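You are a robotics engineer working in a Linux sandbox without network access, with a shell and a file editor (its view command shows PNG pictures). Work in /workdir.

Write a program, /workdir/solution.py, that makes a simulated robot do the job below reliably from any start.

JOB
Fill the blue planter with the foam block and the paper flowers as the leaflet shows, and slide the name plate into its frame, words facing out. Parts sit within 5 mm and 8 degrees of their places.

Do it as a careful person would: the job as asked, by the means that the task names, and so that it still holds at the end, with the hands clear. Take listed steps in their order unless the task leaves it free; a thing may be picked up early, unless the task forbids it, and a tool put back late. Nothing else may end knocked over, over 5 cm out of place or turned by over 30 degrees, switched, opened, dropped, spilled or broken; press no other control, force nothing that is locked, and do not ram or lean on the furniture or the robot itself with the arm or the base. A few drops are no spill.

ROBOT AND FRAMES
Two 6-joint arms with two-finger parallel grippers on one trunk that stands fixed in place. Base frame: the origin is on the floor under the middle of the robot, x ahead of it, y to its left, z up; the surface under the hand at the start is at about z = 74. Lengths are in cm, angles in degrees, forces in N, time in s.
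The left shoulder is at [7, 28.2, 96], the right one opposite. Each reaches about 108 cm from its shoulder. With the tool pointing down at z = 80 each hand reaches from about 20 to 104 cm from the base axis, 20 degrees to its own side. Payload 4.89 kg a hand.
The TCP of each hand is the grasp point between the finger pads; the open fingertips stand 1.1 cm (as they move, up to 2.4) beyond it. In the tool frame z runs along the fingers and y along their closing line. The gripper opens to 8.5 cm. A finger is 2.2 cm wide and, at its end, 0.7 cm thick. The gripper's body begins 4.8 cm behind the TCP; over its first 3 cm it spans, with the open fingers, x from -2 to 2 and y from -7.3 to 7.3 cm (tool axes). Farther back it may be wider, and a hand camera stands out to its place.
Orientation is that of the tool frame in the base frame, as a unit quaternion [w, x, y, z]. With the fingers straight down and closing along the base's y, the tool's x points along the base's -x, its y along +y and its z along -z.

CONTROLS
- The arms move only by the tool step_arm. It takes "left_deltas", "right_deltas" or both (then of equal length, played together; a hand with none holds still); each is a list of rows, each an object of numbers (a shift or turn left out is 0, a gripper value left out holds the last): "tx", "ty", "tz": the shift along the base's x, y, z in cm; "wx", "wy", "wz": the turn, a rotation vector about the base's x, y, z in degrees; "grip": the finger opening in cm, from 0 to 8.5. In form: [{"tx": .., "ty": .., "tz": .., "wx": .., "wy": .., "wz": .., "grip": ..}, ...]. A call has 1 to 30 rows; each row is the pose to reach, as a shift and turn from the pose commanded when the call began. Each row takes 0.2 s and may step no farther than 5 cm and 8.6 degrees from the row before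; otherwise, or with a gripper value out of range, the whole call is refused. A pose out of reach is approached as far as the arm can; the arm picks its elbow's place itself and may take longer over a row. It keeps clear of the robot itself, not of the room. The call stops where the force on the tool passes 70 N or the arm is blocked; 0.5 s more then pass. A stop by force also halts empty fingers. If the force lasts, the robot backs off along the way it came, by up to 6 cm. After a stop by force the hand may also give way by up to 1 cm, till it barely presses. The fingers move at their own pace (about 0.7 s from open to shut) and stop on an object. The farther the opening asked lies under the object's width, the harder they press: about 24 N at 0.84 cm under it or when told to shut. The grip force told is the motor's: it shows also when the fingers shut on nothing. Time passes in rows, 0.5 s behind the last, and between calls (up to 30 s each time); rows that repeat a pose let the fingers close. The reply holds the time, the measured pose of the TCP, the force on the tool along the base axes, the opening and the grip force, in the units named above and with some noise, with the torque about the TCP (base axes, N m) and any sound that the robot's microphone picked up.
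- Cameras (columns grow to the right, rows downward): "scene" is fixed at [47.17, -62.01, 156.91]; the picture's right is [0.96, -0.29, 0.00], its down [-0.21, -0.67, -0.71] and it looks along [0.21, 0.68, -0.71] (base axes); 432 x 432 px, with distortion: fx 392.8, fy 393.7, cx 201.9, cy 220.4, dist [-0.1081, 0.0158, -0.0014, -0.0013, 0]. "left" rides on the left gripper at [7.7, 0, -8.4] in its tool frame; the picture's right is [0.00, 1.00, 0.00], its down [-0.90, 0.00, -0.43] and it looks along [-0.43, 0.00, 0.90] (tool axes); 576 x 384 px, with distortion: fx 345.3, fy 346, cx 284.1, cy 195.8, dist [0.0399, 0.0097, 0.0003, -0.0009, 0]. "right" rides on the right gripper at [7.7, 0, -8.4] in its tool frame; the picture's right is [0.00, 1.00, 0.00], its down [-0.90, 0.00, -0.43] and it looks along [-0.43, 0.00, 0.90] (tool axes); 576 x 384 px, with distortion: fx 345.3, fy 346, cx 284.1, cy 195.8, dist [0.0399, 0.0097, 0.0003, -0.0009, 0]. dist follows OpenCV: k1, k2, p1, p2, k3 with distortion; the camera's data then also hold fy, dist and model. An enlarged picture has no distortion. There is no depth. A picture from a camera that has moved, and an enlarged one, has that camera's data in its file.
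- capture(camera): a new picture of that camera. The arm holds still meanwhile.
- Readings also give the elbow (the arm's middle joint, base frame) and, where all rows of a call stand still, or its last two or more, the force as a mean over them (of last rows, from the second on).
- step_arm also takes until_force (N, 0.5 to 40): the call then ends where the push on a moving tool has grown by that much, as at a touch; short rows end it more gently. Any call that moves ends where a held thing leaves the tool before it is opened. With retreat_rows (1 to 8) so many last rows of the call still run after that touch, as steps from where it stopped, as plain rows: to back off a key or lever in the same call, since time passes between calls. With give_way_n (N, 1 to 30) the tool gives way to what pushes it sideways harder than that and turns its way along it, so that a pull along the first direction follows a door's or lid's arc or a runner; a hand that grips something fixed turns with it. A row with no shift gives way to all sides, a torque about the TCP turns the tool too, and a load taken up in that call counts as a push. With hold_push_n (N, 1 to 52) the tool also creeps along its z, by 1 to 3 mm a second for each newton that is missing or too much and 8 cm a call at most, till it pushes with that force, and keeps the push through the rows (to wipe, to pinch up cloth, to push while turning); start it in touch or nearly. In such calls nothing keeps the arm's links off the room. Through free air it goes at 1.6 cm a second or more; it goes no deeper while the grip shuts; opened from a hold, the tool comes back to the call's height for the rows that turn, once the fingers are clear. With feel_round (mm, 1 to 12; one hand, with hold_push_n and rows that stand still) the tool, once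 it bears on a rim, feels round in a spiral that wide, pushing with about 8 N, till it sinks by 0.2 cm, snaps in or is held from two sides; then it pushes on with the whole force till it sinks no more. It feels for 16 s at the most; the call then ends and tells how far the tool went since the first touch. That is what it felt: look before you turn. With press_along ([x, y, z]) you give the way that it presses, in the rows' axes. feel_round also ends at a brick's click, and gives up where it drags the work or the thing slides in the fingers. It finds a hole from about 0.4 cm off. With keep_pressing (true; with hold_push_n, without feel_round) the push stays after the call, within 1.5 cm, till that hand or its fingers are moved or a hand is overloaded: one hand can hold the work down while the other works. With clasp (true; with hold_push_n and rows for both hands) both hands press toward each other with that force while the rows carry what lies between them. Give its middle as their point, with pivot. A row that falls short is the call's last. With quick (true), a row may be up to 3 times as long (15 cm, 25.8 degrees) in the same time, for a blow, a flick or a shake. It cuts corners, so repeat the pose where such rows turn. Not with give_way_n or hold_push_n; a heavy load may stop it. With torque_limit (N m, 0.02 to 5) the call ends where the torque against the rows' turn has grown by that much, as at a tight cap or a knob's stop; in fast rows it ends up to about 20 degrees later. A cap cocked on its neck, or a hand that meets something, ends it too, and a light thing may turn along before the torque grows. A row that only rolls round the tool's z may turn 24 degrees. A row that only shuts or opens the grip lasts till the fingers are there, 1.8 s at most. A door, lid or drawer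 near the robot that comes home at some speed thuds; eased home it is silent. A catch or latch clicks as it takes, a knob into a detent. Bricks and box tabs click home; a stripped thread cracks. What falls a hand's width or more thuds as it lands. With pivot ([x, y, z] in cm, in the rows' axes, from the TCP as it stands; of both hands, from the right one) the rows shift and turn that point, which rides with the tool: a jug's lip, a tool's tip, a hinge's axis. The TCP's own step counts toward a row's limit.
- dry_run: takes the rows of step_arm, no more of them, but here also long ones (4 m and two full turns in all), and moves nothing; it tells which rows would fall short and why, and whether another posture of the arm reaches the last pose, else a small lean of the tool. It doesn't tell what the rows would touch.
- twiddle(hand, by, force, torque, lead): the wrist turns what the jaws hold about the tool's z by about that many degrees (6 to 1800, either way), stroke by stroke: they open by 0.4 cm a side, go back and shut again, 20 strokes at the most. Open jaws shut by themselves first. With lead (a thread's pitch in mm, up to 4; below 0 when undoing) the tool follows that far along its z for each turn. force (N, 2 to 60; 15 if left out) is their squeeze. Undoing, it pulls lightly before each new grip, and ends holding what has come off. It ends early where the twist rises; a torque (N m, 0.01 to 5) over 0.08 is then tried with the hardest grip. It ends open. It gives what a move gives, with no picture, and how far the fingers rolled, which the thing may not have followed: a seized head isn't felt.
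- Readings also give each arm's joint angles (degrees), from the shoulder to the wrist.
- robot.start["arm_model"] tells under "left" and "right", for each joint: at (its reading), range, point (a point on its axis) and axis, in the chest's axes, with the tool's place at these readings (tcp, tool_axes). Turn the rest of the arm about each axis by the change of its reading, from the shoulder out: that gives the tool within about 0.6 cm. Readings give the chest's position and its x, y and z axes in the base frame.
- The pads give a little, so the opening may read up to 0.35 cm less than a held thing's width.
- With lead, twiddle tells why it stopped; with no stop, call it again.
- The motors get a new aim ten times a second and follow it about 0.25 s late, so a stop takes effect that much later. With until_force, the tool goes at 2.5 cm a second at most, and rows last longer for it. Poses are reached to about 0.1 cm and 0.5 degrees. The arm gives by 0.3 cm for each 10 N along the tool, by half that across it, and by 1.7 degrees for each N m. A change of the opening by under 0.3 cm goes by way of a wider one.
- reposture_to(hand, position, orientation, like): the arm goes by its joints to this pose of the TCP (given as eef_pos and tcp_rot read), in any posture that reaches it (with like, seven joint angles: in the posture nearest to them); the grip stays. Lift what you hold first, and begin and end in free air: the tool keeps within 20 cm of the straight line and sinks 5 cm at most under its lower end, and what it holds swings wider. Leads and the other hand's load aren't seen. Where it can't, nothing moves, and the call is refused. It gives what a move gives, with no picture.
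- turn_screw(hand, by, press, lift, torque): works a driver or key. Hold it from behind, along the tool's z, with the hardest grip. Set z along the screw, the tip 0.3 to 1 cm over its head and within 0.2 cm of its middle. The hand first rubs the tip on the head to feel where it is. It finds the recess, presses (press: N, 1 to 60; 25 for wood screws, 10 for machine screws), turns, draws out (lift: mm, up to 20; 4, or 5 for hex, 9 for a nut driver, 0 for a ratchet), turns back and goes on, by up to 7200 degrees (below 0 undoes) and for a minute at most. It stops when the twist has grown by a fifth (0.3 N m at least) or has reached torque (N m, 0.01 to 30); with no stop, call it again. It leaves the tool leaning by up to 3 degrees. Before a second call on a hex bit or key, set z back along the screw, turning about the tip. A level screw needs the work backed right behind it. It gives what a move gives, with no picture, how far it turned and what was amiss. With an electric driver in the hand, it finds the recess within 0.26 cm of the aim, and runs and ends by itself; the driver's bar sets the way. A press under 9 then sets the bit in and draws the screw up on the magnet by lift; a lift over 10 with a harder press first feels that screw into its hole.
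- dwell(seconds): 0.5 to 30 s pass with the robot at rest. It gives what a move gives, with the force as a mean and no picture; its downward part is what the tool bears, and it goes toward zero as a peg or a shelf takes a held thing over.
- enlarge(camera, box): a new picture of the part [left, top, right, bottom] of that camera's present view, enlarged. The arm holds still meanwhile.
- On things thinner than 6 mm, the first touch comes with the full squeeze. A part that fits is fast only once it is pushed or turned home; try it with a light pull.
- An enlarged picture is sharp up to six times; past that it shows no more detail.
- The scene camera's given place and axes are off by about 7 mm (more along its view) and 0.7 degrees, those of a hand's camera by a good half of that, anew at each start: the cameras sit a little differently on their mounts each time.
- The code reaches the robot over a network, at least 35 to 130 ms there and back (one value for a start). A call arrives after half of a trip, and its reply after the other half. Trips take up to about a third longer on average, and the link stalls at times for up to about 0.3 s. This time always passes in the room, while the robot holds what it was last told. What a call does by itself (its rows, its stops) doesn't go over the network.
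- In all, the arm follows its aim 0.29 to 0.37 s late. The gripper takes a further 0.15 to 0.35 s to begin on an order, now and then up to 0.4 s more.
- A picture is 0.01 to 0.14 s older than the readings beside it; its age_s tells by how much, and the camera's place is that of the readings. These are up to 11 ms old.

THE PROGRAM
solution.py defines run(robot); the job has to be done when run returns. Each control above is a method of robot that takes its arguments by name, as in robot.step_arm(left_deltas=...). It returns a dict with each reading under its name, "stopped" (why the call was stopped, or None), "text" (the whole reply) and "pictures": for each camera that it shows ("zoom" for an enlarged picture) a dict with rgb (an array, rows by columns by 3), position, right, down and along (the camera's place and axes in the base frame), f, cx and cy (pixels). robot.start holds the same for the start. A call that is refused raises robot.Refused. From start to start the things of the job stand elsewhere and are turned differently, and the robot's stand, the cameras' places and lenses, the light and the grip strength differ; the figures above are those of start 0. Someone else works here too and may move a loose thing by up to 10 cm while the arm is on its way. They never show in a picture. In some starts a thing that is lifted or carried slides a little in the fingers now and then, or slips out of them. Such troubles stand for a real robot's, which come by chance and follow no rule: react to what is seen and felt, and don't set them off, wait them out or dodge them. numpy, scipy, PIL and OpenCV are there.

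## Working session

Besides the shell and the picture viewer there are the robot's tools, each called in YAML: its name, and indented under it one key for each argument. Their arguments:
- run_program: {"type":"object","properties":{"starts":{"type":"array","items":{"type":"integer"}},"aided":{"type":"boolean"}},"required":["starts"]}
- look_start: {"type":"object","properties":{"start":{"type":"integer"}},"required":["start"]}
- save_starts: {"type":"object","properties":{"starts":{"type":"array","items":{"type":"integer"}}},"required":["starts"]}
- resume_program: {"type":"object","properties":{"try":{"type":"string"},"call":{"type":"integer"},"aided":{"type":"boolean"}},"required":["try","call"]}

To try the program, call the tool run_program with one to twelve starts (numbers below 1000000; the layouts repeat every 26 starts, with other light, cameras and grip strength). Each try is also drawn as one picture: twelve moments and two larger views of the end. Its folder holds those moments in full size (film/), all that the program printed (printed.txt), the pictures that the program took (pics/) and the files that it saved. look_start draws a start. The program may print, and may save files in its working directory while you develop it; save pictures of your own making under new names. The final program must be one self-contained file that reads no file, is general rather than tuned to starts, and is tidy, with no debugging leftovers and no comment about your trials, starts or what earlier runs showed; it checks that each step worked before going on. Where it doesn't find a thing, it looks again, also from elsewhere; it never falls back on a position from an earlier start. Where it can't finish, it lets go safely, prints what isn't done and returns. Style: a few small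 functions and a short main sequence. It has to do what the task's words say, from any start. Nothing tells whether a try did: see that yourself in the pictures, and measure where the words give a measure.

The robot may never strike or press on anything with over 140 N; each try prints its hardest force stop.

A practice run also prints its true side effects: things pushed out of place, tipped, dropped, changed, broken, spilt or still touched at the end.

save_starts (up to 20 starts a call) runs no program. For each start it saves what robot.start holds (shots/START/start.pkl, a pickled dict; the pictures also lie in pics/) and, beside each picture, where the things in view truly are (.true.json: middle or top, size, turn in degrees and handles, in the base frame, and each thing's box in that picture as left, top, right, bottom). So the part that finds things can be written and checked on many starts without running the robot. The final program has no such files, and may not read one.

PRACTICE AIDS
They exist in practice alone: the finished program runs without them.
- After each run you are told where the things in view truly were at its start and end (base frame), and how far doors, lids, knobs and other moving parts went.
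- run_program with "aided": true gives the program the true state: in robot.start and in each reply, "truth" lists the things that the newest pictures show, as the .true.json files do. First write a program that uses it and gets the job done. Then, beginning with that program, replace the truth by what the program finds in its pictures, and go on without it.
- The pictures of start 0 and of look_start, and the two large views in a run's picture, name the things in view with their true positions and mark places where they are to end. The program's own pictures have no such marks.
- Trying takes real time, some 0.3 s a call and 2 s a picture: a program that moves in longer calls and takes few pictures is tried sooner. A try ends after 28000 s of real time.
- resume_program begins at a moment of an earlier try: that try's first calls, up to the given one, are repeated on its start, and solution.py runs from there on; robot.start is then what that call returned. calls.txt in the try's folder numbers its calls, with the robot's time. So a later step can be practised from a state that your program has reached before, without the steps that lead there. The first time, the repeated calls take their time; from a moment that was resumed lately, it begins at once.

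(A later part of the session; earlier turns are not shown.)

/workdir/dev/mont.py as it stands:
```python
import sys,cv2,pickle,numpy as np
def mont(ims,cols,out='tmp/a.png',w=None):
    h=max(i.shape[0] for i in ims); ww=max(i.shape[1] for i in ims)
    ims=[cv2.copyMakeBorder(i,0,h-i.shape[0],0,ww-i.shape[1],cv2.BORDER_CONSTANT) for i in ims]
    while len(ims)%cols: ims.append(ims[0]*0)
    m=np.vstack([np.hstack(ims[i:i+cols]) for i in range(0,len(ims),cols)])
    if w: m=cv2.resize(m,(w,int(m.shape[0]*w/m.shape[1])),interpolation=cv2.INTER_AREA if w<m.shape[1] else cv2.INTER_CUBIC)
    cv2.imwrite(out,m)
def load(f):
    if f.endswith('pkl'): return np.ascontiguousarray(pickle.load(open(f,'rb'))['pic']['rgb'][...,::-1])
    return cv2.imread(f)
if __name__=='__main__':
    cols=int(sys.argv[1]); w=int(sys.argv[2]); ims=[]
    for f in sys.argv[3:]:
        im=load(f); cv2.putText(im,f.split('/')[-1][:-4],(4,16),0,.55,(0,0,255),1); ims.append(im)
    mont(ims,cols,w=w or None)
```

run_program:
  starts: [0,1,2,5,6,9,10,12,13,14,17,19]
  aided: true

```text
start 0: the program ran to its end; ended at 131 s after 47 calls; force stops 0; side effects: none; picture: runs/008_start0/film.png
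truly, at the start (base frame, cm): blue planter middle [73.4, 3.5, 76.3], turned -90.0 degrees; dry foam block middle [63.9, 8.3, 76.6], turned -80.0 degrees; red crepe tulip middle [80.5, 35.8, 75.2], turned 11.0 degrees; yellow crepe tulip middle [84.9, 13.1, 75.2], turned -157.0 degrees; purple crepe tulip middle [86.7, 22.8, 75.2], turned -166.0 degrees; orange crepe tulip middle [54.2, 20.6, 75.2], turned -33.0 degrees; white crepe daisy middle [80.3, -32.9, 75.2], turned -125.0 degrees; pink crepe daisy middle [60.0, -27.0, 75.2], turned 25.0 degrees; white crepe daisy middle [85.5, -24.7, 75.2], turned 73.0 degrees; name plate middle [59.8, -18.5, 76.9], turned -90.0 degrees; slotted block middle [59.8, -18.5, 74.9], turned -90.0 degrees; stem block middle [74.8, -20.0, 75.7], turned -90.0 degrees; stem block middle [70.8, 27.0, 76.2], turned -90.0 degrees; brass bush middle [64.8, -41.0, 74.9], turned -90.0 degrees; black shafted roller middle [75.8, -40.5, 80.8], turned -90.0 degrees; brass bush middle [64.8, -47.0, 74.9], turned -90.0 degrees
truly, at the end (base frame, cm): blue planter middle [73.4, 3.5, 76.3], turned -90.0 degrees; dry foam block middle [63.9, 8.3, 76.6], turned -80.0 degrees; red crepe tulip middle [80.5, 35.8, 75.2], turned 11.0 degrees; yellow crepe tulip middle [84.9, 13.1, 75.2], turned -157.0 degrees; purple crepe tulip middle [86.7, 22.8, 75.2], turned -166.0 degrees; orange crepe tulip middle [54.2, 20.6, 75.2], turned -33.0 degrees; white crepe daisy middle [80.3, -32.9, 75.2], turned -125.0 degrees; pink crepe daisy middle [60.0, -27.0, 75.2], turned 25.0 degrees; white crepe daisy middle [85.5, -24.7, 75.2], turned 73.0 degrees; name plate middle [59.8, -18.5, 76.9], turned -90.0 degrees; black thumb nut middle [61.8, -57.0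, 74.8], turned -90.0 degrees; brass bush middle [64.8, -47.0, 74.9], turned -90.0 degrees; brass bush middle [64.8, -41.0, 74.9], turned -90.0 degrees; black thumb nut middle [61.8, -64.0, 74.8], turned -90.0 degrees

start 1: the program ran to its end; ended at 130 s after 47 calls; force stops 0; side effects: none; picture: runs/008_start1/film.png
truly, at the start (base frame, cm): blue planter middle [60.7, -8.7, 76.3], turned -77.0 degrees; dry foam block middle [45.6, -6.7, 76.6], turned 107.0 degrees; red crepe tulip middle [74.4, 15.0, 75.2], turned -172.0 degrees; yellow crepe tulip middle [68.6, 21.6, 75.2], turned -157.0 degrees; purple crepe tulip middle [49.9, 7.9, 75.2], turned -7.0 degrees; orange crepe tulip middle [47.8, 14.3, 75.2], turned -41.0 degrees; white crepe daisy middle [75.3, -0.8, 75.2], turned -19.0 degrees; pink crepe daisy middle [72.5, -14.7, 75.2], turned -123.0 degrees; white crepe daisy middle [75.1, -38.6, 75.2], turned -175.0 degrees; name plate middle [47.7, -31.6, 76.9], turned -111.0 degrees; slotted block middle [47.7, -31.6, 74.9], turned -111.0 degrees; stem block middle [66.8, -32.0, 75.7], turned -102.0 degrees; stem block middle [60.8, 17.0, 76.2], turned -90.0 degrees; black shafted roller middle [65.8, -50.5, 80.8], turned -90.0 degrees; brass bush middle [54.8, -51.0, 74.9], turned -90.0 degrees; roller block middle [65.8, -54.0, 75.3], turned -90.0 degrees
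truly, at the end (base frame, cm): blue planter middle [60.7, -8.7, 76.3], turned -77.0 degrees; dry foam block middle [45.6, -6.7, 76.6], turned 107.0 degrees; red crepe tulip middle [74.4, 15.0, 75.2], turned -172.0 degrees; yellow crepe tulip middle [68.6, 21.6, 75.2], turned -157.0 degrees; purple crepe tulip middle [49.9, 7.9, 75.2], turned -7.0 degrees; orange crepe tulip middle [47.8, 14.3, 75.2], turned -41.0 degrees; white crepe daisy middle [75.3, -0.8, 75.2], turned -19.0 degrees; pink crepe daisy middle [72.5, -14.7, 75.2], turned -123.0 degrees; white crepe daisy middle [75.1, -38.6, 75.2], turned -175.0 degrees; name plate middle [47.7, -31.6, 76.9], turned -111.0 degrees; brass bush middle [54.8, -51.0, 74.9], turned -90.0 degrees; brass bush middle [54.8, -57.0, 74.9], turned -90.0 degrees; slotted block middle [47.7, -31.6, 74.9], turned -111.0 degrees; black shafted roller middle [65.8, -50.5, 80.8], turned -90.0 degrees; silver shafted roller middle [65.8, -57.5, 80.4], turned -90.0 degrees; black thumb nut middle [51.8, -67.0, 74.8], turned -90.0 degrees

start 2: the program ran to its end; ended at 132 s after 47 calls; force stops 0; side effects: none; picture: runs/008_start2/film.png
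truly, at the start (base frame, cm): blue planter middle [70.0, -9.2, 76.3], turned 57.0 degrees; dry foam block middle [54.6, -16.0, 76.6], turned 95.0 degrees; red crepe tulip middle [77.9, 7.0, 75.2], turned 19.0 degrees; yellow crepe tulip middle [48.1, 0.5, 75.0], turned 128.0 degrees; purple crepe tulip middle [59.8, 20.2, 75.2], turned 104.0 degrees; orange crepe tulip middle [57.6, -4.1, 75.2], turned 9.0 degrees; white crepe daisy middle [82.4, -49.4, 75.2], turned 98.0 degrees; pink crepe daisy middle [83.6, -38.2, 75.2], turned -47.0 degrees; white crepe daisy middle [53.4, -42.9, 75.2], turned -78.0 degrees; name plate middle [54.8, -33.5, 76.9], turned -90.0 degrees; stem block middle [65.8, 12.0, 76.2], turned -90.0 degrees; slotted block middle [54.8, -33.5, 74.9], turned -90.0 degrees; stem block middle [69.8, -35.0, 75.7], turned -90.0 degrees; brass bush middle [59.8, -56.0, 74.9], turned -90.0 degrees
truly, at the end (base frame, cm): blue planter middle [70.0, -9.2, 76.3], turned 57.0 degrees; dry foam block middle [54.6, -16.0, 76.6], turned 95.0 degrees; red crepe tulip middle [77.9, 7.0, 75.2], turned 19.0 degrees; purple crepe tulip middle [59.8, 20.2, 75.2], turned 104.0 degrees; orange crepe tulip middle [57.6, -4.1, 75.2], turned 9.0 degrees; white crepe daisy middle [82.4, -49.4, 75.2], turned 98.0 degrees; pink crepe daisy middle [83.6, -38.2, 75.2], turned -47.0 degrees; white crepe daisy middle [53.4, -42.9, 75.2], turned -78.0 degrees; name plate middle [54.8, -33.5, 76.9], turned -90.0 degrees; slotted block middle [54.8, -33.5, 74.9], turned -90.0 degrees; brass bush middle [59.8, -56.0, 74.9], turned -90.0 degrees; brass bush middle [59.8, -62.0, 74.9], turned -90.0 degrees; black shafted roller middle [70.8, -55.5, 80.8], turned -90.0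 degrees; black thumb nut middle [56.8, -72.0, 74.8], turned -90.0 degrees; silver shafted roller middle [70.8, -62.5, 80.4], turned -90.0 degrees

start 5: the program ran to its end; ended at 135 s after 47 calls; force stops 0; side effects: none; picture: runs/008_start5/film.png
truly, at the start (base frame, cm): blue planter middle [74.3, -9.0, 76.3], turned 91.0 degrees; dry foam block middle [64.8, -7.9, 76.6], turned -93.0 degrees; red crepe tulip middle [93.2, 11.7, 76.6], turned 47.0 degrees; yellow crepe tulip middle [86.1, -1.5, 75.2], turned -26.0 degrees; purple crepe tulip middle [92.7, 15.7, 75.2], turned -33.0 degrees; orange crepe tulip middle [66.4, 7.9, 75.2], turned 79.0 degrees; white crepe daisy middle [70.2, -42.6, 75.2], turned 85.0 degrees; pink crepe daisy middle [91.7, -44.5, 75.2], turned 167.0 degrees; white crepe daisy middle [88.2, -17.1, 75.2], turned 84.0 degrees; name plate middle [63.4, -29.3, 76.9], turned -109.0 degrees; slotted block middle [63.4, -29.3, 74.9], turned -109.0 degrees; brass bush middle [69.8, -51.0, 74.9], turned -90.0 degrees; stem block middle [79.8, -30.0, 75.7], turned -90.0 degrees; black shafted roller middle [80.8, -50.5, 80.8], turned -90.0 degrees; brass bush middle [69.8, -57.0, 74.9], turned -90.0 degrees; silver shafted roller middle [80.8, -57.5, 80.4], turned -90.0 degrees
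truly, at the end (base frame, cm): blue planter middle [74.3, -9.0, 76.3], turned 91.0 degrees; dry foam block middle [64.8, -7.9, 76.6], turned -93.0 degrees; red crepe tulip middle [93.2, 11.7, 76.6], turned 47.0 degrees; yellow crepe tulip middle [86.1, -1.5, 75.2], turned -26.0 degrees; purple crepe tulip middle [92.7, 15.7, 75.2], turned -33.0 degrees; orange crepe tulip middle [66.4, 7.9, 75.2], turned 79.0 degrees; white crepe daisy middle [70.2, -42.6, 75.2], turned 85.0 degrees; pink crepe daisy middle [91.7, -44.5, 75.2], turned 167.0 degrees; white crepe daisy middle [88.2, -17.1, 75.2], turned 84.0 degrees; name plate middle [63.4, -29.3, 76.9], turned -109.0 degrees; brass bush middle [69.8, -51.0, 74.9], turned -90.0 degrees; slotted block middle [63.4, -29.3, 74.9], turned -109.0 degrees

start 6: the program ran to its end; ended at 133 s after 47 calls; force stops 0; side effects: none; picture: runs/008_start6/film.png
truly, at the start (base frame, cm): blue planter middle [69.6, -8.0, 76.3], turned 102.0 degrees; dry foam block middle [53.9, -16.2, 76.6], turned -82.0 degrees; red crepe tulip middle [84.9, 11.7, 75.2], turned -172.0 degrees; yellow crepe tulip middle [60.4, 19.0, 75.0], turned -29.0 degrees; purple crepe tulip middle [58.4, 1.0, 75.2], turned 8.0 degrees; orange crepe tulip middle [79.2, 8.2, 75.2], turned -165.0 degrees; white crepe daisy middle [86.0, -40.4, 75.2], turned -76.0 degrees; pink crepe daisy middle [66.0, -44.0, 75.2], turned -143.0 degrees; white crepe daisy middle [84.8, -20.9, 75.2], turned 71.0 degrees; name plate middle [59.8, -33.5, 76.9], turned -90.0 degrees; stem block middle [70.8, 12.0, 76.2], turned -90.0 degrees; slotted block middle [59.8, -33.5, 74.9], turned -90.0 degrees; stem block middle [74.8, -35.0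, 75.7], turned -90.0 degrees; brass bush middle [64.8, -56.0, 74.9], turned -90.0 degrees
truly, at the end (base frame, cm): blue planter middle [69.6, -8.0, 76.3], turned 102.0 degrees; dry foam block middle [53.9, -16.2, 76.6], turned -82.0 degrees; red crepe tulip middle [84.9, 11.7, 75.2], turned -172.0 degrees; yellow crepe tulip middle [60.4, 19.0, 75.0], turned -29.0 degrees; purple crepe tulip middle [58.4, 1.0, 75.2], turned 8.0 degrees; orange crepe tulip middle [79.2, 8.2, 75.2], turned -165.0 degrees; white crepe daisy middle [86.0, -40.4, 75.2], turned -76.0 degrees; pink crepe daisy middle [66.0, -44.0, 75.2], turned -143.0 degrees; white crepe daisy middle [84.8, -20.9, 75.2], turned 71.0 degrees; name plate middle [59.8, -33.5, 76.9], turned -90.0 degrees; slotted block middle [59.8, -33.5, 74.9], turned -90.0 degrees; brass bush middle [64.8, -56.0, 74.9], turned -90.0 degrees; brass bush middle [64.8, -62.0, 74.9], turned -90.0 degrees

start 9: the program ran to its end; ended at 131 s after 47 calls; force stops 0; side effects: none; picture: runs/008_start9/film.png
truly, at the start (base frame, cm): blue planter middle [70.5, -9.3, 76.3], turned 83.0 degrees; dry foam block middle [49.4, -15.8, 76.6], turned -92.0 degrees; red crepe tulip middle [52.3, 15.6, 75.2], turned -21.0 degrees; yellow crepe tulip middle [70.7, 21.8, 75.2], turned -79.0 degrees; purple crepe tulip middle [75.0, 5.8, 75.2], turned -164.0 degrees; orange crepe tulip middle [77.8, 13.5, 75.2], turned -159.0 degrees; white crepe daisy middle [57.1, -10.2, 75.2], turned 115.0 degrees; pink crepe daisy middle [59.7, -49.2, 75.2], turned -150.0 degrees; white crepe daisy middle [47.8, -35.4, 75.2], turned 152.0 degrees; name plate middle [58.9, -31.8, 76.9], turned -89.0 degrees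; stem block middle [65.8, 12.0, 76.2], turned -90.0 degrees; slotted block middle [58.9, -31.8, 74.9], turned -89.0 degrees; stem block middle [69.8, -35.0, 75.7], turned -90.0 degrees
truly, at the end (base frame, cm): blue planter middle [70.5, -9.3, 76.3], turned 83.0 degrees; dry foam block middle [49.4, -15.8, 76.6], turned -92.0 degrees; red crepe tulip middle [52.3, 15.6, 75.2], turned -21.0 degrees; yellow crepe tulip middle [70.7, 21.8, 75.2], turned -79.0 degrees; purple crepe tulip middle [75.0, 5.8, 75.2], turned -164.0 degrees; orange crepe tulip middle [77.8, 13.5, 75.2], turned -159.0 degrees; white crepe daisy middle [57.1, -10.2, 75.2], turned 115.0 degrees; pink crepe daisy middle [59.7, -49.2, 75.2], turned -150.0 degrees; white crepe daisy middle [47.8, -35.4, 75.2], turned 152.0 degrees; name plate middle [58.9, -31.8, 76.9], turned -89.0 degrees; brass bush middle [59.8, -56.0, 74.9], turned -90.0 degrees; brass bush middle [59.8, -62.0, 74.9], turned -90.0 degrees; slotted block middle [58.9, -31.8, 74.9], turned -89.0 degrees; black shafted roller middle [70.8, -55.5, 80.8], turned -90.0 degrees; black thumb nut middle [56.8, -72.0, 74.8], turned -90.0 degrees; silver shafted roller middle [70.8, -62.5, 80.4], turned -90.0 degrees

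start 10: the program ran to its end; ended at 132 s after 47 calls; force stops 0; side effects: none; picture: runs/008_start10/film.png
truly, at the start (base frame, cm): blue planter middle [73.4, 2.5, 76.3], turned -92.0 degrees; dry foam block middle [56.3, 8.2, 76.6], turned 97.0 degrees; red crepe tulip middle [90.4, 21.3, 76.6], turned 56.0 degrees; yellow crepe tulip middle [90.8, 10.3, 75.2], turned -32.0 degrees; purple crepe tulip middle [87.6, 19.2, 75.2], turned -40.0 degrees; orange crepe tulip middle [59.3, 27.7, 75.2], turned 178.0 degrees; white crepe daisy middle [65.3, 5.0, 75.2], turned -5.0 degrees; pink crepe daisy middle [86.6, -25.7, 75.2], turned 18.0 degrees; white crepe daisy middle [58.6, -24.5, 75.2], turned 109.0 degrees; name plate middle [60.8, -11.8, 76.9], turned -66.0 degrees; slotted block middle [60.8, -11.8, 74.9], turned -66.0 degrees; stem block middle [74.8, -20.0, 75.7], turned -90.0 degrees; stem block middle [70.8, 27.0, 76.2], turned -90.0 degrees; brass bush middle [64.8, -41.0, 74.9], turned -90.0 degrees; black shafted roller middle [75.8, -40.5, 80.8], turned -90.0 degrees
truly, at the end (base frame, cm): blue planter middle [73.4, 2.5, 76.3], turned -92.0 degrees; dry foam block middle [56.3, 8.2, 76.6], turned 97.0 degrees; red crepe tulip middle [90.4, 21.3, 76.6], turned 56.0 degrees; yellow crepe tulip middle [90.8, 10.3, 75.2], turned -32.0 degrees; purple crepe tulip middle [87.6, 19.2, 75.2], turned -40.0 degrees; orange crepe tulip middle [59.3, 27.7, 75.2], turned 178.0 degrees; white crepe daisy middle [65.3, 5.0, 75.2], turned -5.0 degrees; pink crepe daisy middle [86.6, -25.7, 75.2], turned 18.0 degrees; white crepe daisy middle [58.6, -24.5, 75.2], turned 109.0 degrees; name plate middle [60.8, -11.8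, 76.9], turned -66.0 degrees; black thumb nut middle [61.8, -57.0, 74.8], turned -90.0 degrees; brass bush middle [64.8, -47.0, 74.9], turned -90.0 degrees; brass bush middle [64.8, -41.0, 74.9], turned -90.0 degrees; black thumb nut middle [61.8, -64.0, 74.8], turned -90.0 degrees

start 12: the program ran to its end; ended at 133 s after 47 calls; force stops 0; side effects: none; picture: runs/008_start12/film.png
truly, at the start (base frame, cm): blue planter middle [76.9, -9.3, 76.3], turned -39.0 degrees; dry foam block middle [59.1, -6.7, 76.6], turned -86.0 degrees; red crepe tulip middle [59.7, 14.3, 75.2], turned 9.0 degrees; yellow crepe tulip middle [69.8, 11.3, 80.3], turned 4.0 degrees; purple crepe tulip middle [80.7, 15.4, 75.2], turned -13.0 degrees; orange crepe tulip middle [84.2, 22.9, 75.0], turned 8.0 degrees; white crepe daisy middle [59.2, -38.8, 75.2], turned -70.0 degrees; pink crepe daisy middle [86.4, -29.1, 75.2], turned -96.0 degrees; white crepe daisy middle [80.6, -37.1, 75.2], turned -57.0 degrees; name plate middle [56.8, -24.5, 76.9], turned -73.0 degrees; black shafted roller middle [75.8, -50.5, 80.8], turned -90.0 degrees; stem block middle [73.0, -28.5, 75.7], turned -96.0 degrees; brass bush middle [64.8, -51.0, 74.9], turned -90.0 degrees; slotted block middle [56.8, -24.5, 74.9], turned -73.0 degrees; silver shafted roller middle [75.8, -57.5, 80.4], turned -90.0 degrees; brass bush middle [64.8, -57.0, 74.9], turned -90.0 degrees
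truly, at the end (base frame, cm): blue planter middle [76.9, -9.3, 76.3], turned -39.0 degrees; dry foam block middle [59.1, -6.7, 76.6], turned -86.0 degrees; red crepe tulip middle [59.7, 14.3, 75.2], turned 9.0 degrees; yellow crepe tulip middle [69.8, 11.3, 80.3], turned 4.0 degrees; purple crepe tulip middle [80.7, 15.4, 75.2], turned -13.0 degrees; orange crepe tulip middle [84.2, 22.9, 75.0], turned 8.0 degrees; white crepe daisy middle [59.2, -38.8, 75.2], turned -70.0 degrees; pink crepe daisy middle [86.4, -29.1, 75.2], turned -96.0 degrees; white crepe daisy middle [80.6, -37.1, 75.2], turned -57.0 degrees; name plate middle [56.8, -24.5, 76.9], turned -73.0 degrees; brass bush middle [64.8, -51.0, 74.9], turned -90.0 degrees; brass bush middle [64.8, -57.0, 74.9], turned -90.0 degrees; black thumb nut middle [61.8, -67.0, 74.8], turned -90.0 degrees; slotted block middle [56.8, -24.5, 74.9], turned -73.0 degrees

start 13: the program ran to its end; ended at 132 s after 47 calls; force stops 0; side effects: none; picture: runs/008_start13/film.png
truly, at the start (base frame, cm): blue planter middle [70.2, -7.0, 76.3], turned -74.0 degrees; dry foam block middle [56.6, -5.0, 76.6], turned 90.0 degrees; red crepe tulip middle [65.0, 5.3, 80.5], turned -144.0 degrees; yellow crepe tulip middle [82.4, -0.3, 75.2], turned 7.0 degrees; purple crepe tulip middle [78.1, 2.9, 75.2], turned -179.0 degrees; orange crepe tulip middle [82.5, 10.6, 75.2], turned -172.0 degrees; white crepe daisy middle [82.9, -16.3, 75.2], turned -15.0 degrees; pink crepe daisy middle [65.0, -42.6, 75.2], turned -170.0 degrees; white crepe daisy middle [95.1, -30.0, 75.2], turned -51.0 degrees; name plate middle [55.7, -24.3, 76.9], turned -101.0 degrees; slotted block middle [55.7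, -24.3, 74.9], turned -101.0 degrees; stem block middle [74.8, -30.0, 75.7], turned -90.0 degrees; stem block middle [70.3, 16.6, 76.2], turned -90.0 degrees; brass bush middle [64.8, -51.0, 74.9], turned -90.0 degrees; black shafted roller middle [75.8, -50.5, 80.8], turned -90.0 degrees; brass bush middle [64.8, -57.0, 74.9], turned -90.0 degrees
truly, at the end (base frame, cm): blue planter middle [70.2, -7.0, 76.3], turned -74.0 degrees; dry foam block middle [56.6, -5.0, 76.6], turned 90.0 degrees; red crepe tulip middle [65.0, 5.3, 80.5], turned -144.0 degrees; yellow crepe tulip middle [82.4, -0.3, 75.2], turned 7.0 degrees; purple crepe tulip middle [78.1, 2.9, 75.2], turned -179.0 degrees; orange crepe tulip middle [82.5, 10.6, 75.2], turned -172.0 degrees; white crepe daisy middle [82.9, -16.3, 75.2], turned -15.0 degrees; pink crepe daisy middle [65.0, -42.6, 75.2], turned -170.0 degrees; white crepe daisy middle [95.1, -30.0, 75.2], turned -51.0 degrees; name plate middle [55.7, -24.3, 76.9], turned -101.0 degrees; brass bush middle [64.8, -51.0, 74.9], turned -90.0 degrees; brass bush middle [64.8, -57.0, 74.9], turned -90.0 degrees; slotted block middle [55.7, -24.3, 74.9], turned -101.0 degrees; black thumb nut middle [61.8, -67.0, 74.8], turned -90.0 degrees

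start 14: the program ran to its end; ended at 128 s after 47 calls; force stops 0; side effects: none; picture: runs/008_start14/film.png
truly, at the start (base frame, cm): blue planter middle [68.2, -7.8, 76.3], turned -104.0 degrees; dry foam block middle [50.4, -7.7, 76.6], turned -92.0 degrees; red crepe tulip middle [74.7, 17.3, 75.2], turned 168.0 degrees; yellow crepe tulip middle [73.8, 18.1, 76.6], turned -174.0 degrees; purple crepe tulip middle [41.4, -4.7, 75.2], turned -8.0 degrees; orange crepe tulip middle [55.2, 9.9, 75.2], turned 90.0 degrees; white crepe daisy middle [65.3, -42.8, 75.2], turned -112.0 degrees; pink crepe daisy middle [57.9, -16.4, 75.2], turned -104.0 degrees; white crepe daisy middle [77.8, -28.8, 75.2], turned -28.0 degrees; name plate middle [53.3, -26.5, 76.9], turned -84.0 degrees; stem block middle [65.2, 19.6, 76.2], turned -90.0 degrees; slotted block middle [53.3, -26.5, 74.9], turned -84.0 degrees; black shafted roller middle [65.8, -50.5, 80.8], turned -90.0 degrees; stem block middle [64.8, -30.0, 75.7], turned -90.0 degrees; brass bush middle [54.8, -51.0, 74.9], turned -90.0 degrees; leaflet middle [89.8, -0.1, 87.3], turned -89.0 degrees
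truly, at the end (base frame, cm): blue planter middle [68.2, -7.8, 76.3], turned -104.0 degrees; dry foam block middle [50.4, -7.7, 76.6], turned -92.0 degrees; red crepe tulip middle [74.7, 17.3, 75.2], turned 168.0 degrees; yellow crepe tulip middle [73.8, 18.1, 76.6], turned -174.0 degrees; purple crepe tulip middle [41.4, -4.7, 75.2], turned -8.0 degrees; orange crepe tulip middle [55.2, 9.9, 75.2], turned 90.0 degrees; white crepe daisy middle [65.3, -42.8, 75.2], turned -112.0 degrees; white crepe daisy middle [77.8, -28.8, 75.2], turned -28.0 degrees; name plate middle [53.3, -26.5, 76.9], turned -84.0 degrees; brass bush middle [54.8, -51.0, 74.9], turned -90.0 degrees; brass bush middle [54.8, -57.0, 74.9], turned -90.0 degrees; black shafted roller middle [65.8, -50.5, 80.8], turned -90.0 degrees; silver shafted roller middle [65.8, -57.5, 80.4], turned -90.0 degrees; black thumb nut middle [51.8, -67.0, 74.8], turned -90.0 degrees; slotted block middle [53.3, -26.5, 74.9], turned -84.0 degrees; roller block middle [65.8, -54.0, 75.3], turned -90.0 degrees

start 17: the program ran to its end; ended at 130 s after 47 calls; force stops 0; side effects: none; picture: runs/008_start17/film.png
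truly, at the start (base frame, cm): blue planter middle [73.4, -6.5, 76.3], turned -90.0 degrees; dry foam block middle [62.3, -1.6, 76.6], turned -73.0 degrees; red crepe tulip middle [68.9, 3.7, 80.5], turned 64.0 degrees; yellow crepe tulip middle [53.2, 19.3, 75.2], turned -173.0 degrees; purple crepe tulip middle [82.1, 25.4, 75.0], turned 40.0 degrees; orange crepe tulip middle [80.7, 15.1, 75.2], turned 2.0 degrees; white crepe daisy middle [85.1, 3.4, 75.2], turned -94.0 degrees; pink crepe daisy middle [85.2, -17.7, 75.2], turned -165.0 degrees; white crepe daisy middle [64.6, -39.8, 75.2], turned 59.0 degrees; name plate middle [59.8, -28.5, 76.9], turned -90.0 degrees; slotted block middle [59.8, -28.5, 74.9], turned -90.0 degrees; stem block middle [70.8, 17.0, 76.2], turned -90.0 degrees; black shafted roller middle [75.8, -50.5, 80.8], turned -90.0 degrees; stem block middle [74.8, -30.0, 75.7], turned -90.0 degrees; brass bush middle [64.8, -51.0, 74.9], turned -90.0 degrees; silver shafted roller middle [75.8, -57.5, 80.4], turned -90.0 degrees
truly, at the end (base frame, cm): blue planter middle [73.4, -6.5, 76.3], turned -90.0 degrees; dry foam block middle [62.3, -1.6, 76.6], turned -73.0 degrees; red crepe tulip middle [68.9, 3.7, 80.5], turned 64.0 degrees; yellow crepe tulip middle [53.2, 19.3, 75.2], turned -173.0 degrees; purple crepe tulip middle [82.1, 25.4, 75.0], turned 40.0 degrees; orange crepe tulip middle [80.7, 15.1, 75.2], turned 2.0 degrees; white crepe daisy middle [85.1, 3.4, 75.2], turned -94.0 degrees; pink crepe daisy middle [85.2, -17.7, 75.2], turned -165.0 degrees; white crepe daisy middle [64.6, -39.8, 75.2], turned 59.0 degrees; name plate middle [59.8, -28.5, 76.9], turned -90.0 degrees; brass bush middle [64.8, -51.0, 74.9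], turned -90.0 degrees; brass bush middle [64.8, -57.0, 74.9], turned -90.0 degrees; slotted block middle [59.8, -28.5, 74.9], turned -90.0 degrees; black thumb nut middle [61.8, -67.0, 74.8], turned -90.0 degrees

start 19: the program ran to its end; ended at 130 s after 47 calls; force stops 0; side effects: none; picture: runs/008_start19/film.png
truly, at the start (base frame, cm): blue planter middle [83.8, -11.9, 76.3], turned 82.0 degrees; dry foam block middle [65.3, -11.5, 76.6], turned -88.0 degrees; red crepe tulip middle [90.2, -1.5, 75.2], turned 178.0 degrees; yellow crepe tulip middle [82.8, -19.0, 83.8], turned -124.0 degrees; purple crepe tulip middle [64.1, 12.6, 75.2], turned -157.0 degrees; orange crepe tulip middle [57.1, -13.5, 75.2], turned -19.0 degrees; white crepe daisy middle [83.7, -47.4, 75.2], turned -170.0 degrees; pink crepe daisy middle [73.6, -21.5, 75.2], turned -74.0 degrees; white crepe daisy middle [63.4, -47.1, 75.2], turned 156.0 degrees; name plate middle [63.0, -32.7, 76.9], turned -114.0 degrees; slotted block middle [63.0, -32.7, 74.9], turned -114.0 degrees
truly, at the end (base frame, cm): blue planter middle [83.8, -11.9, 76.3], turned 82.0 degrees; dry foam block middle [65.3, -11.5, 76.6], turned -88.0 degrees; red crepe tulip middle [90.2, -1.5, 75.2], turned 178.0 degrees; yellow crepe tulip middle [82.8, -19.0, 83.8], turned -124.0 degrees; purple crepe tulip middle [64.1, 12.6, 75.2], turned -157.0 degrees; orange crepe tulip middle [57.1, -13.5, 75.2], turned -19.0 degrees; white crepe daisy middle [83.7, -47.4, 75.2], turned -170.0 degrees; pink crepe daisy middle [73.6, -21.5, 75.2], turned -74.0 degrees; white crepe daisy middle [63.4, -47.1, 75.2], turned 156.0 degrees; name plate middle [63.0, -32.7, 76.9],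 turned -114.0 degrees; slotted block middle [63.0, -32.7, 74.9], turned -114.0 degrees
```

```bash
cd /workdir; ls runs; cat runs/0{08,09,10}*/printed.txt | cut -c1-200
```

```text
003_start17
004_start0
005_start0
006_start0
007_start0
008_start0
008_start1
008_start10
008_start12
008_start13
008_start14
008_start17
008_start19
008_start2
008_start5
008_start6
008_start9cat: 'runs/009*/printed.txt': No such file or directory
cat: 'runs/010*/printed.txt': No such file or directory
```

```bash
cd /workdir
ls runs/008_start19/pics | tr '\n' ' '; python3 dev/mont.py 4 1600 $(ls runs/008_start19/pics/*.png | grep -v 000_)
```

```text
000_left.json 000_left.png 000_right.json 000_right.png 000_scene.json 000_scene.png 008_left.json 008_left.png 011_left.json 011_left.png 013_left.json 013_left.png 016_left.json 016_left.png 020_left.json 020_left.png 024_left.json 024_left.png 028_left.json 028_left.png 032_left.json 032_left.png 036_right.json 036_right.png 039_right.json 039_right.png 041_right.json 041_right.png 044_right.json 044_right.png 048_right.json 048_right.png 052_right.json 052_right.png 056_right.json 056_right.png 060_right.json 060_right.png 
```

View /workdir/tmp/a.png

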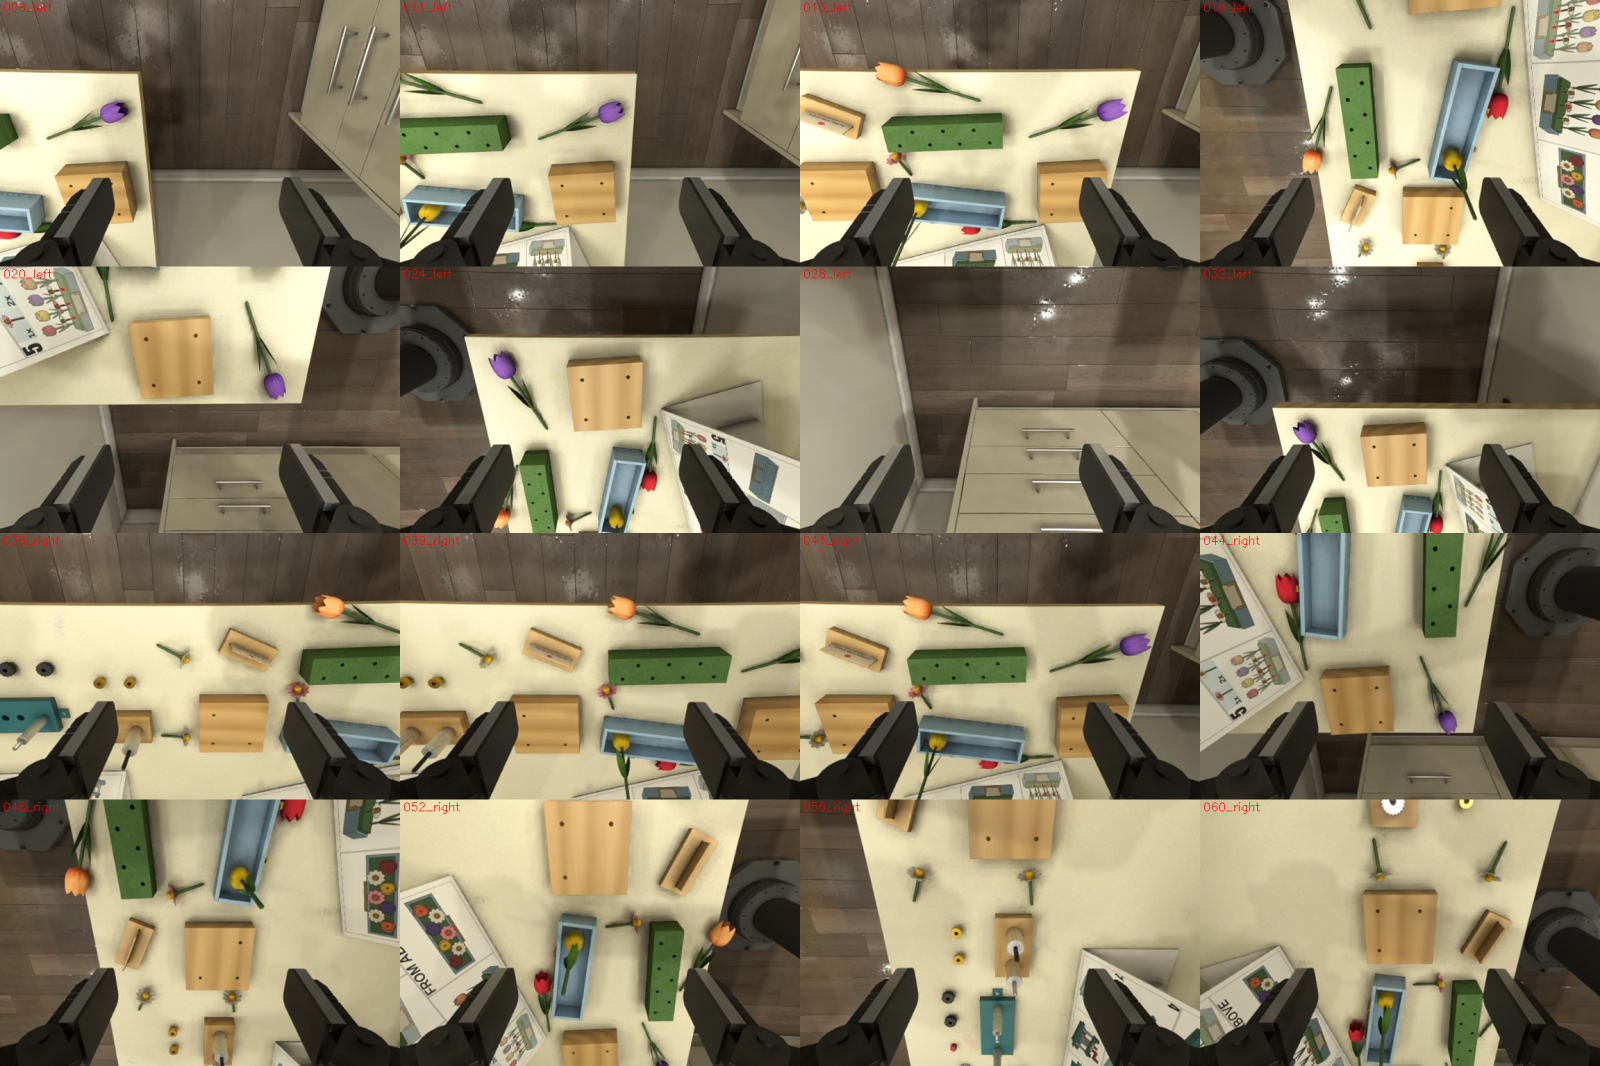

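```bash
cd /workdir; cat > dev/util.py <<'E'
import json,glob,cv2,numpy as np,pickle,re,os
np.set_printoptions(precision=2,suppress=True,linewidth=170)
def pic(f):
    p=json.load(open(f[:-4]+'.json')); p={k:(np.array(v) if isinstance(v,list) else v) for k,v in p.items()}
    p['rgb']=np.ascontiguousarray(cv2.imread(f)[...,::-1]); return p
def truth(i):
    th={}
    for c in ['scene','left','right']:
        for t in json.load(open(f'/workdir/shots/{i%26}/pics/000_{c}.true.json'))['things']: th[(t['name'],tuple(t['centre']))]=t
    return list(th.values())
def tax(t):
    a,b=np.radians([t['yaw']-90,t['tilt']]); return np.array([np.cos(a)*np.sin(b),np.sin(a)*np.sin(b),np.cos(b)])
def rawproj(p,P):
    R=np.array([p['right'],p['down'],p['along']]); c=(np.atleast_2d(P)-p['position'])@R.T
    K=np.array([[p['f'],0,p['cx']],[0,p.get('fy',p['f']),p['cy']],[0,0,1.]])
    return cv2.projectPoints(c,np.zeros(3),np.zeros(3),K,np.array(p.get('dist',np.zeros(5)),float))[0][:,0]-.4
STARTS=[0,1,2,5,6,9,10,12,13,14,17,19]
E
cat > dev/col.py <<'E'
import sys; sys.path.insert(0,'dev')
from util import *
for s in STARTS:
  for h in('left','right'):
    out=[]
    for f in sorted(glob.glob(f'runs/008_start{s}/pics/*_{h}.png'))[1:]:
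        im=pic(f)['rgb'].reshape(-1,3).astype(float)+1
        l=np.log(im); m=(im.max(1)<250)&(im[:,1]>np.percentile(im[:,1],60))
        c=np.c_[l[:,0]-l[:,1],l[:,2]-l[:,1]][m]
        H,xe,ye=np.histogram2d(*c.T,bins=80,range=[[-.4,.4],[-.6,.2]]); H=cv2.GaussianBlur(H,(0,0),1); i,j=np.unravel_index(H.argmax(),H.shape)
        out.append(f'{xe[i]:+.2f},{ye[j]:+.2f},{np.percentile(im[:,1],85):.0f}')
    print(s,h[0],' '.join(out))
E
python3 dev/col.py
```

```text
0 l +0.05,-0.19,221 +0.04,-0.18,229 +0.04,-0.18,214 +0.04,-0.17,218 +0.04,-0.18,204 +0.04,-0.18,213 +0.05,-0.20,169 +0.05,-0.19,172
0 r +0.00,-0.13,233 +0.00,-0.13,221 +0.00,-0.14,236 +0.00,-0.14,231 +0.00,-0.14,223 +0.00,-0.14,231 +0.00,-0.14,232 +0.00,-0.13,231
1 l +0.04,-0.17,152 +0.04,-0.18,162 +0.04,-0.18,176 +0.04,-0.17,190 +0.04,-0.17,168 +0.04,-0.17,169 +0.04,-0.12,123 +0.05,-0.17,154
1 r +0.04,-0.17,183 +0.05,-0.18,179 +0.05,-0.18,167 +0.03,-0.09,154 +0.05,-0.18,173 +0.05,-0.19,158 +0.04,-0.17,181 +0.05,-0.18,167
2 l +0.04,-0.18,162 +0.04,-0.18,163 +0.04,-0.18,173 +0.04,-0.18,183 +0.05,-0.19,146 +0.04,-0.18,143 +0.07,-0.20,122 +0.04,-0.18,134
2 r +0.02,-0.18,197 +0.02,-0.18,209 +0.02,-0.19,186 +0.02,-0.19,160 +0.02,-0.19,177 +0.03,-0.19,201 +0.03,-0.19,169 +0.02,-0.19,191
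5 l +0.03,-0.15,146 +0.02,-0.14,160 +0.02,-0.14,167 +0.02,-0.14,188 +0.02,-0.15,166 +0.02,-0.15,165 +0.01,-0.09,118 +0.02,-0.14,161
5 r +0.05,-0.15,177 +0.05,-0.16,172 +0.05,-0.16,159 +0.05,-0.16,148 +0.05,-0.16,176 +0.05,-0.16,162 +0.05,-0.15,175 +0.05,-0.16,158
6 l +0.10,-0.16,157 +0.09,-0.20,160 +0.09,-0.20,180 +0.09,-0.19,183 +0.09,-0.20,160 +0.09,-0.20,176 +0.09,-0.16,116 +0.10,-0.20,160
6 r +0.12,-0.22,212 +0.12,-0.22,184 +0.13,-0.22,199 +0.13,-0.22,175 +0.13,-0.22,200 +0.13,-0.23,172 +0.13,-0.22,185 +0.13,-0.22,193
9 l +0.06,-0.17,133 +0.06,-0.17,153 +0.06,-0.17,154 +0.06,-0.17,171 +0.05,-0.11,134 +0.06,-0.17,133 +0.06,-0.13,95 +0.07,-0.17,118
9 r +0.03,-0.18,180 +0.04,-0.18,185 +0.04,-0.19,177 +0.03,-0.19,175 +0.04,-0.19,171 +0.04,-0.20,151 +0.04,-0.18,164 +0.04,-0.19,151
10 l +0.00,-0.18,205 +0.00,-0.17,217 -0.01,-0.17,247 +0.00,-0.18,241 +0.00,-0.18,208 +0.00,-0.17,219 +0.00,-0.19,167 +0.00,-0.18,196
10 r +0.02,-0.19,205 +0.02,-0.19,195 +0.02,-0.19,187 +0.02,-0.19,165 +0.02,-0.19,185 +0.02,-0.19,182 +0.02,-0.19,179 +0.02,-0.18,189
12 l +0.03,-0.16,144 +0.03,-0.16,177 +0.03,-0.17,170 +0.03,-0.16,171 +0.03,-0.18,150 +0.03,-0.16,162 +0.03,-0.12,112 +0.03,-0.16,141
12 r +0.08,-0.20,183 +0.08,-0.20,187 +0.08,-0.21,171 +0.08,-0.22,141 +0.08,-0.21,158 +0.08,-0.20,179 +0.08,-0.20,163 +0.08,-0.21,158
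13 l +0.06,-0.15,200 +0.07,-0.20,219 +0.07,-0.20,228 +0.07,-0.20,209 +0.07,-0.20,181 +0.07,-0.20,193 +0.06,-0.14,148 +0.07,-0.20,191
13 r +0.00,-0.13,202 +0.00,-0.14,202 +0.00,-0.14,203 +0.00,-0.14,190 +0.01,-0.14,196 +0.01,-0.14,192 +0.00,-0.13,200 +0.00,-0.14,214
14 l +0.00,-0.15,176 +0.00,-0.15,173 +0.00,-0.15,185 +0.00,-0.15,199 -0.02,-0.07,165 +0.00,-0.15,173 +0.00,-0.11,121 +0.00,-0.15,164
14 r +0.00,-0.16,190 +0.00,-0.16,198 +0.00,-0.17,157 -0.02,-0.08,158 +0.00,-0.16,176 +0.01,-0.17,172 +0.00,-0.16,189 +0.00,-0.16,174
17 l +0.04,-0.13,144 +0.04,-0.13,175 +0.04,-0.13,174 +0.03,-0.12,173 +0.04,-0.14,157 +0.04,-0.13,156 +0.04,-0.08,118 +0.04,-0.13,134
17 r +0.05,-0.13,179 +0.05,-0.13,200 +0.05,-0.14,180 +0.05,-0.14,183 +0.05,-0.14,180 +0.05,-0.14,171 +0.05,-0.13,177 +0.05,-0.14,167
19 l +0.06,-0.22,189 +0.04,-0.21,215 +0.04,-0.21,233 +0.04,-0.21,238 +0.04,-0.21,215 +0.04,-0.20,218 +0.06,-0.23,160 +0.04,-0.21,185
19 r +0.05,-0.23,221 +0.05,-0.23,208 +0.05,-0.23,197 +0.05,-0.23,183 +0.05,-0.23,200 +0.06,-0.23,218 +0.05,-0.23,209 +0.06,-0.23,199
```

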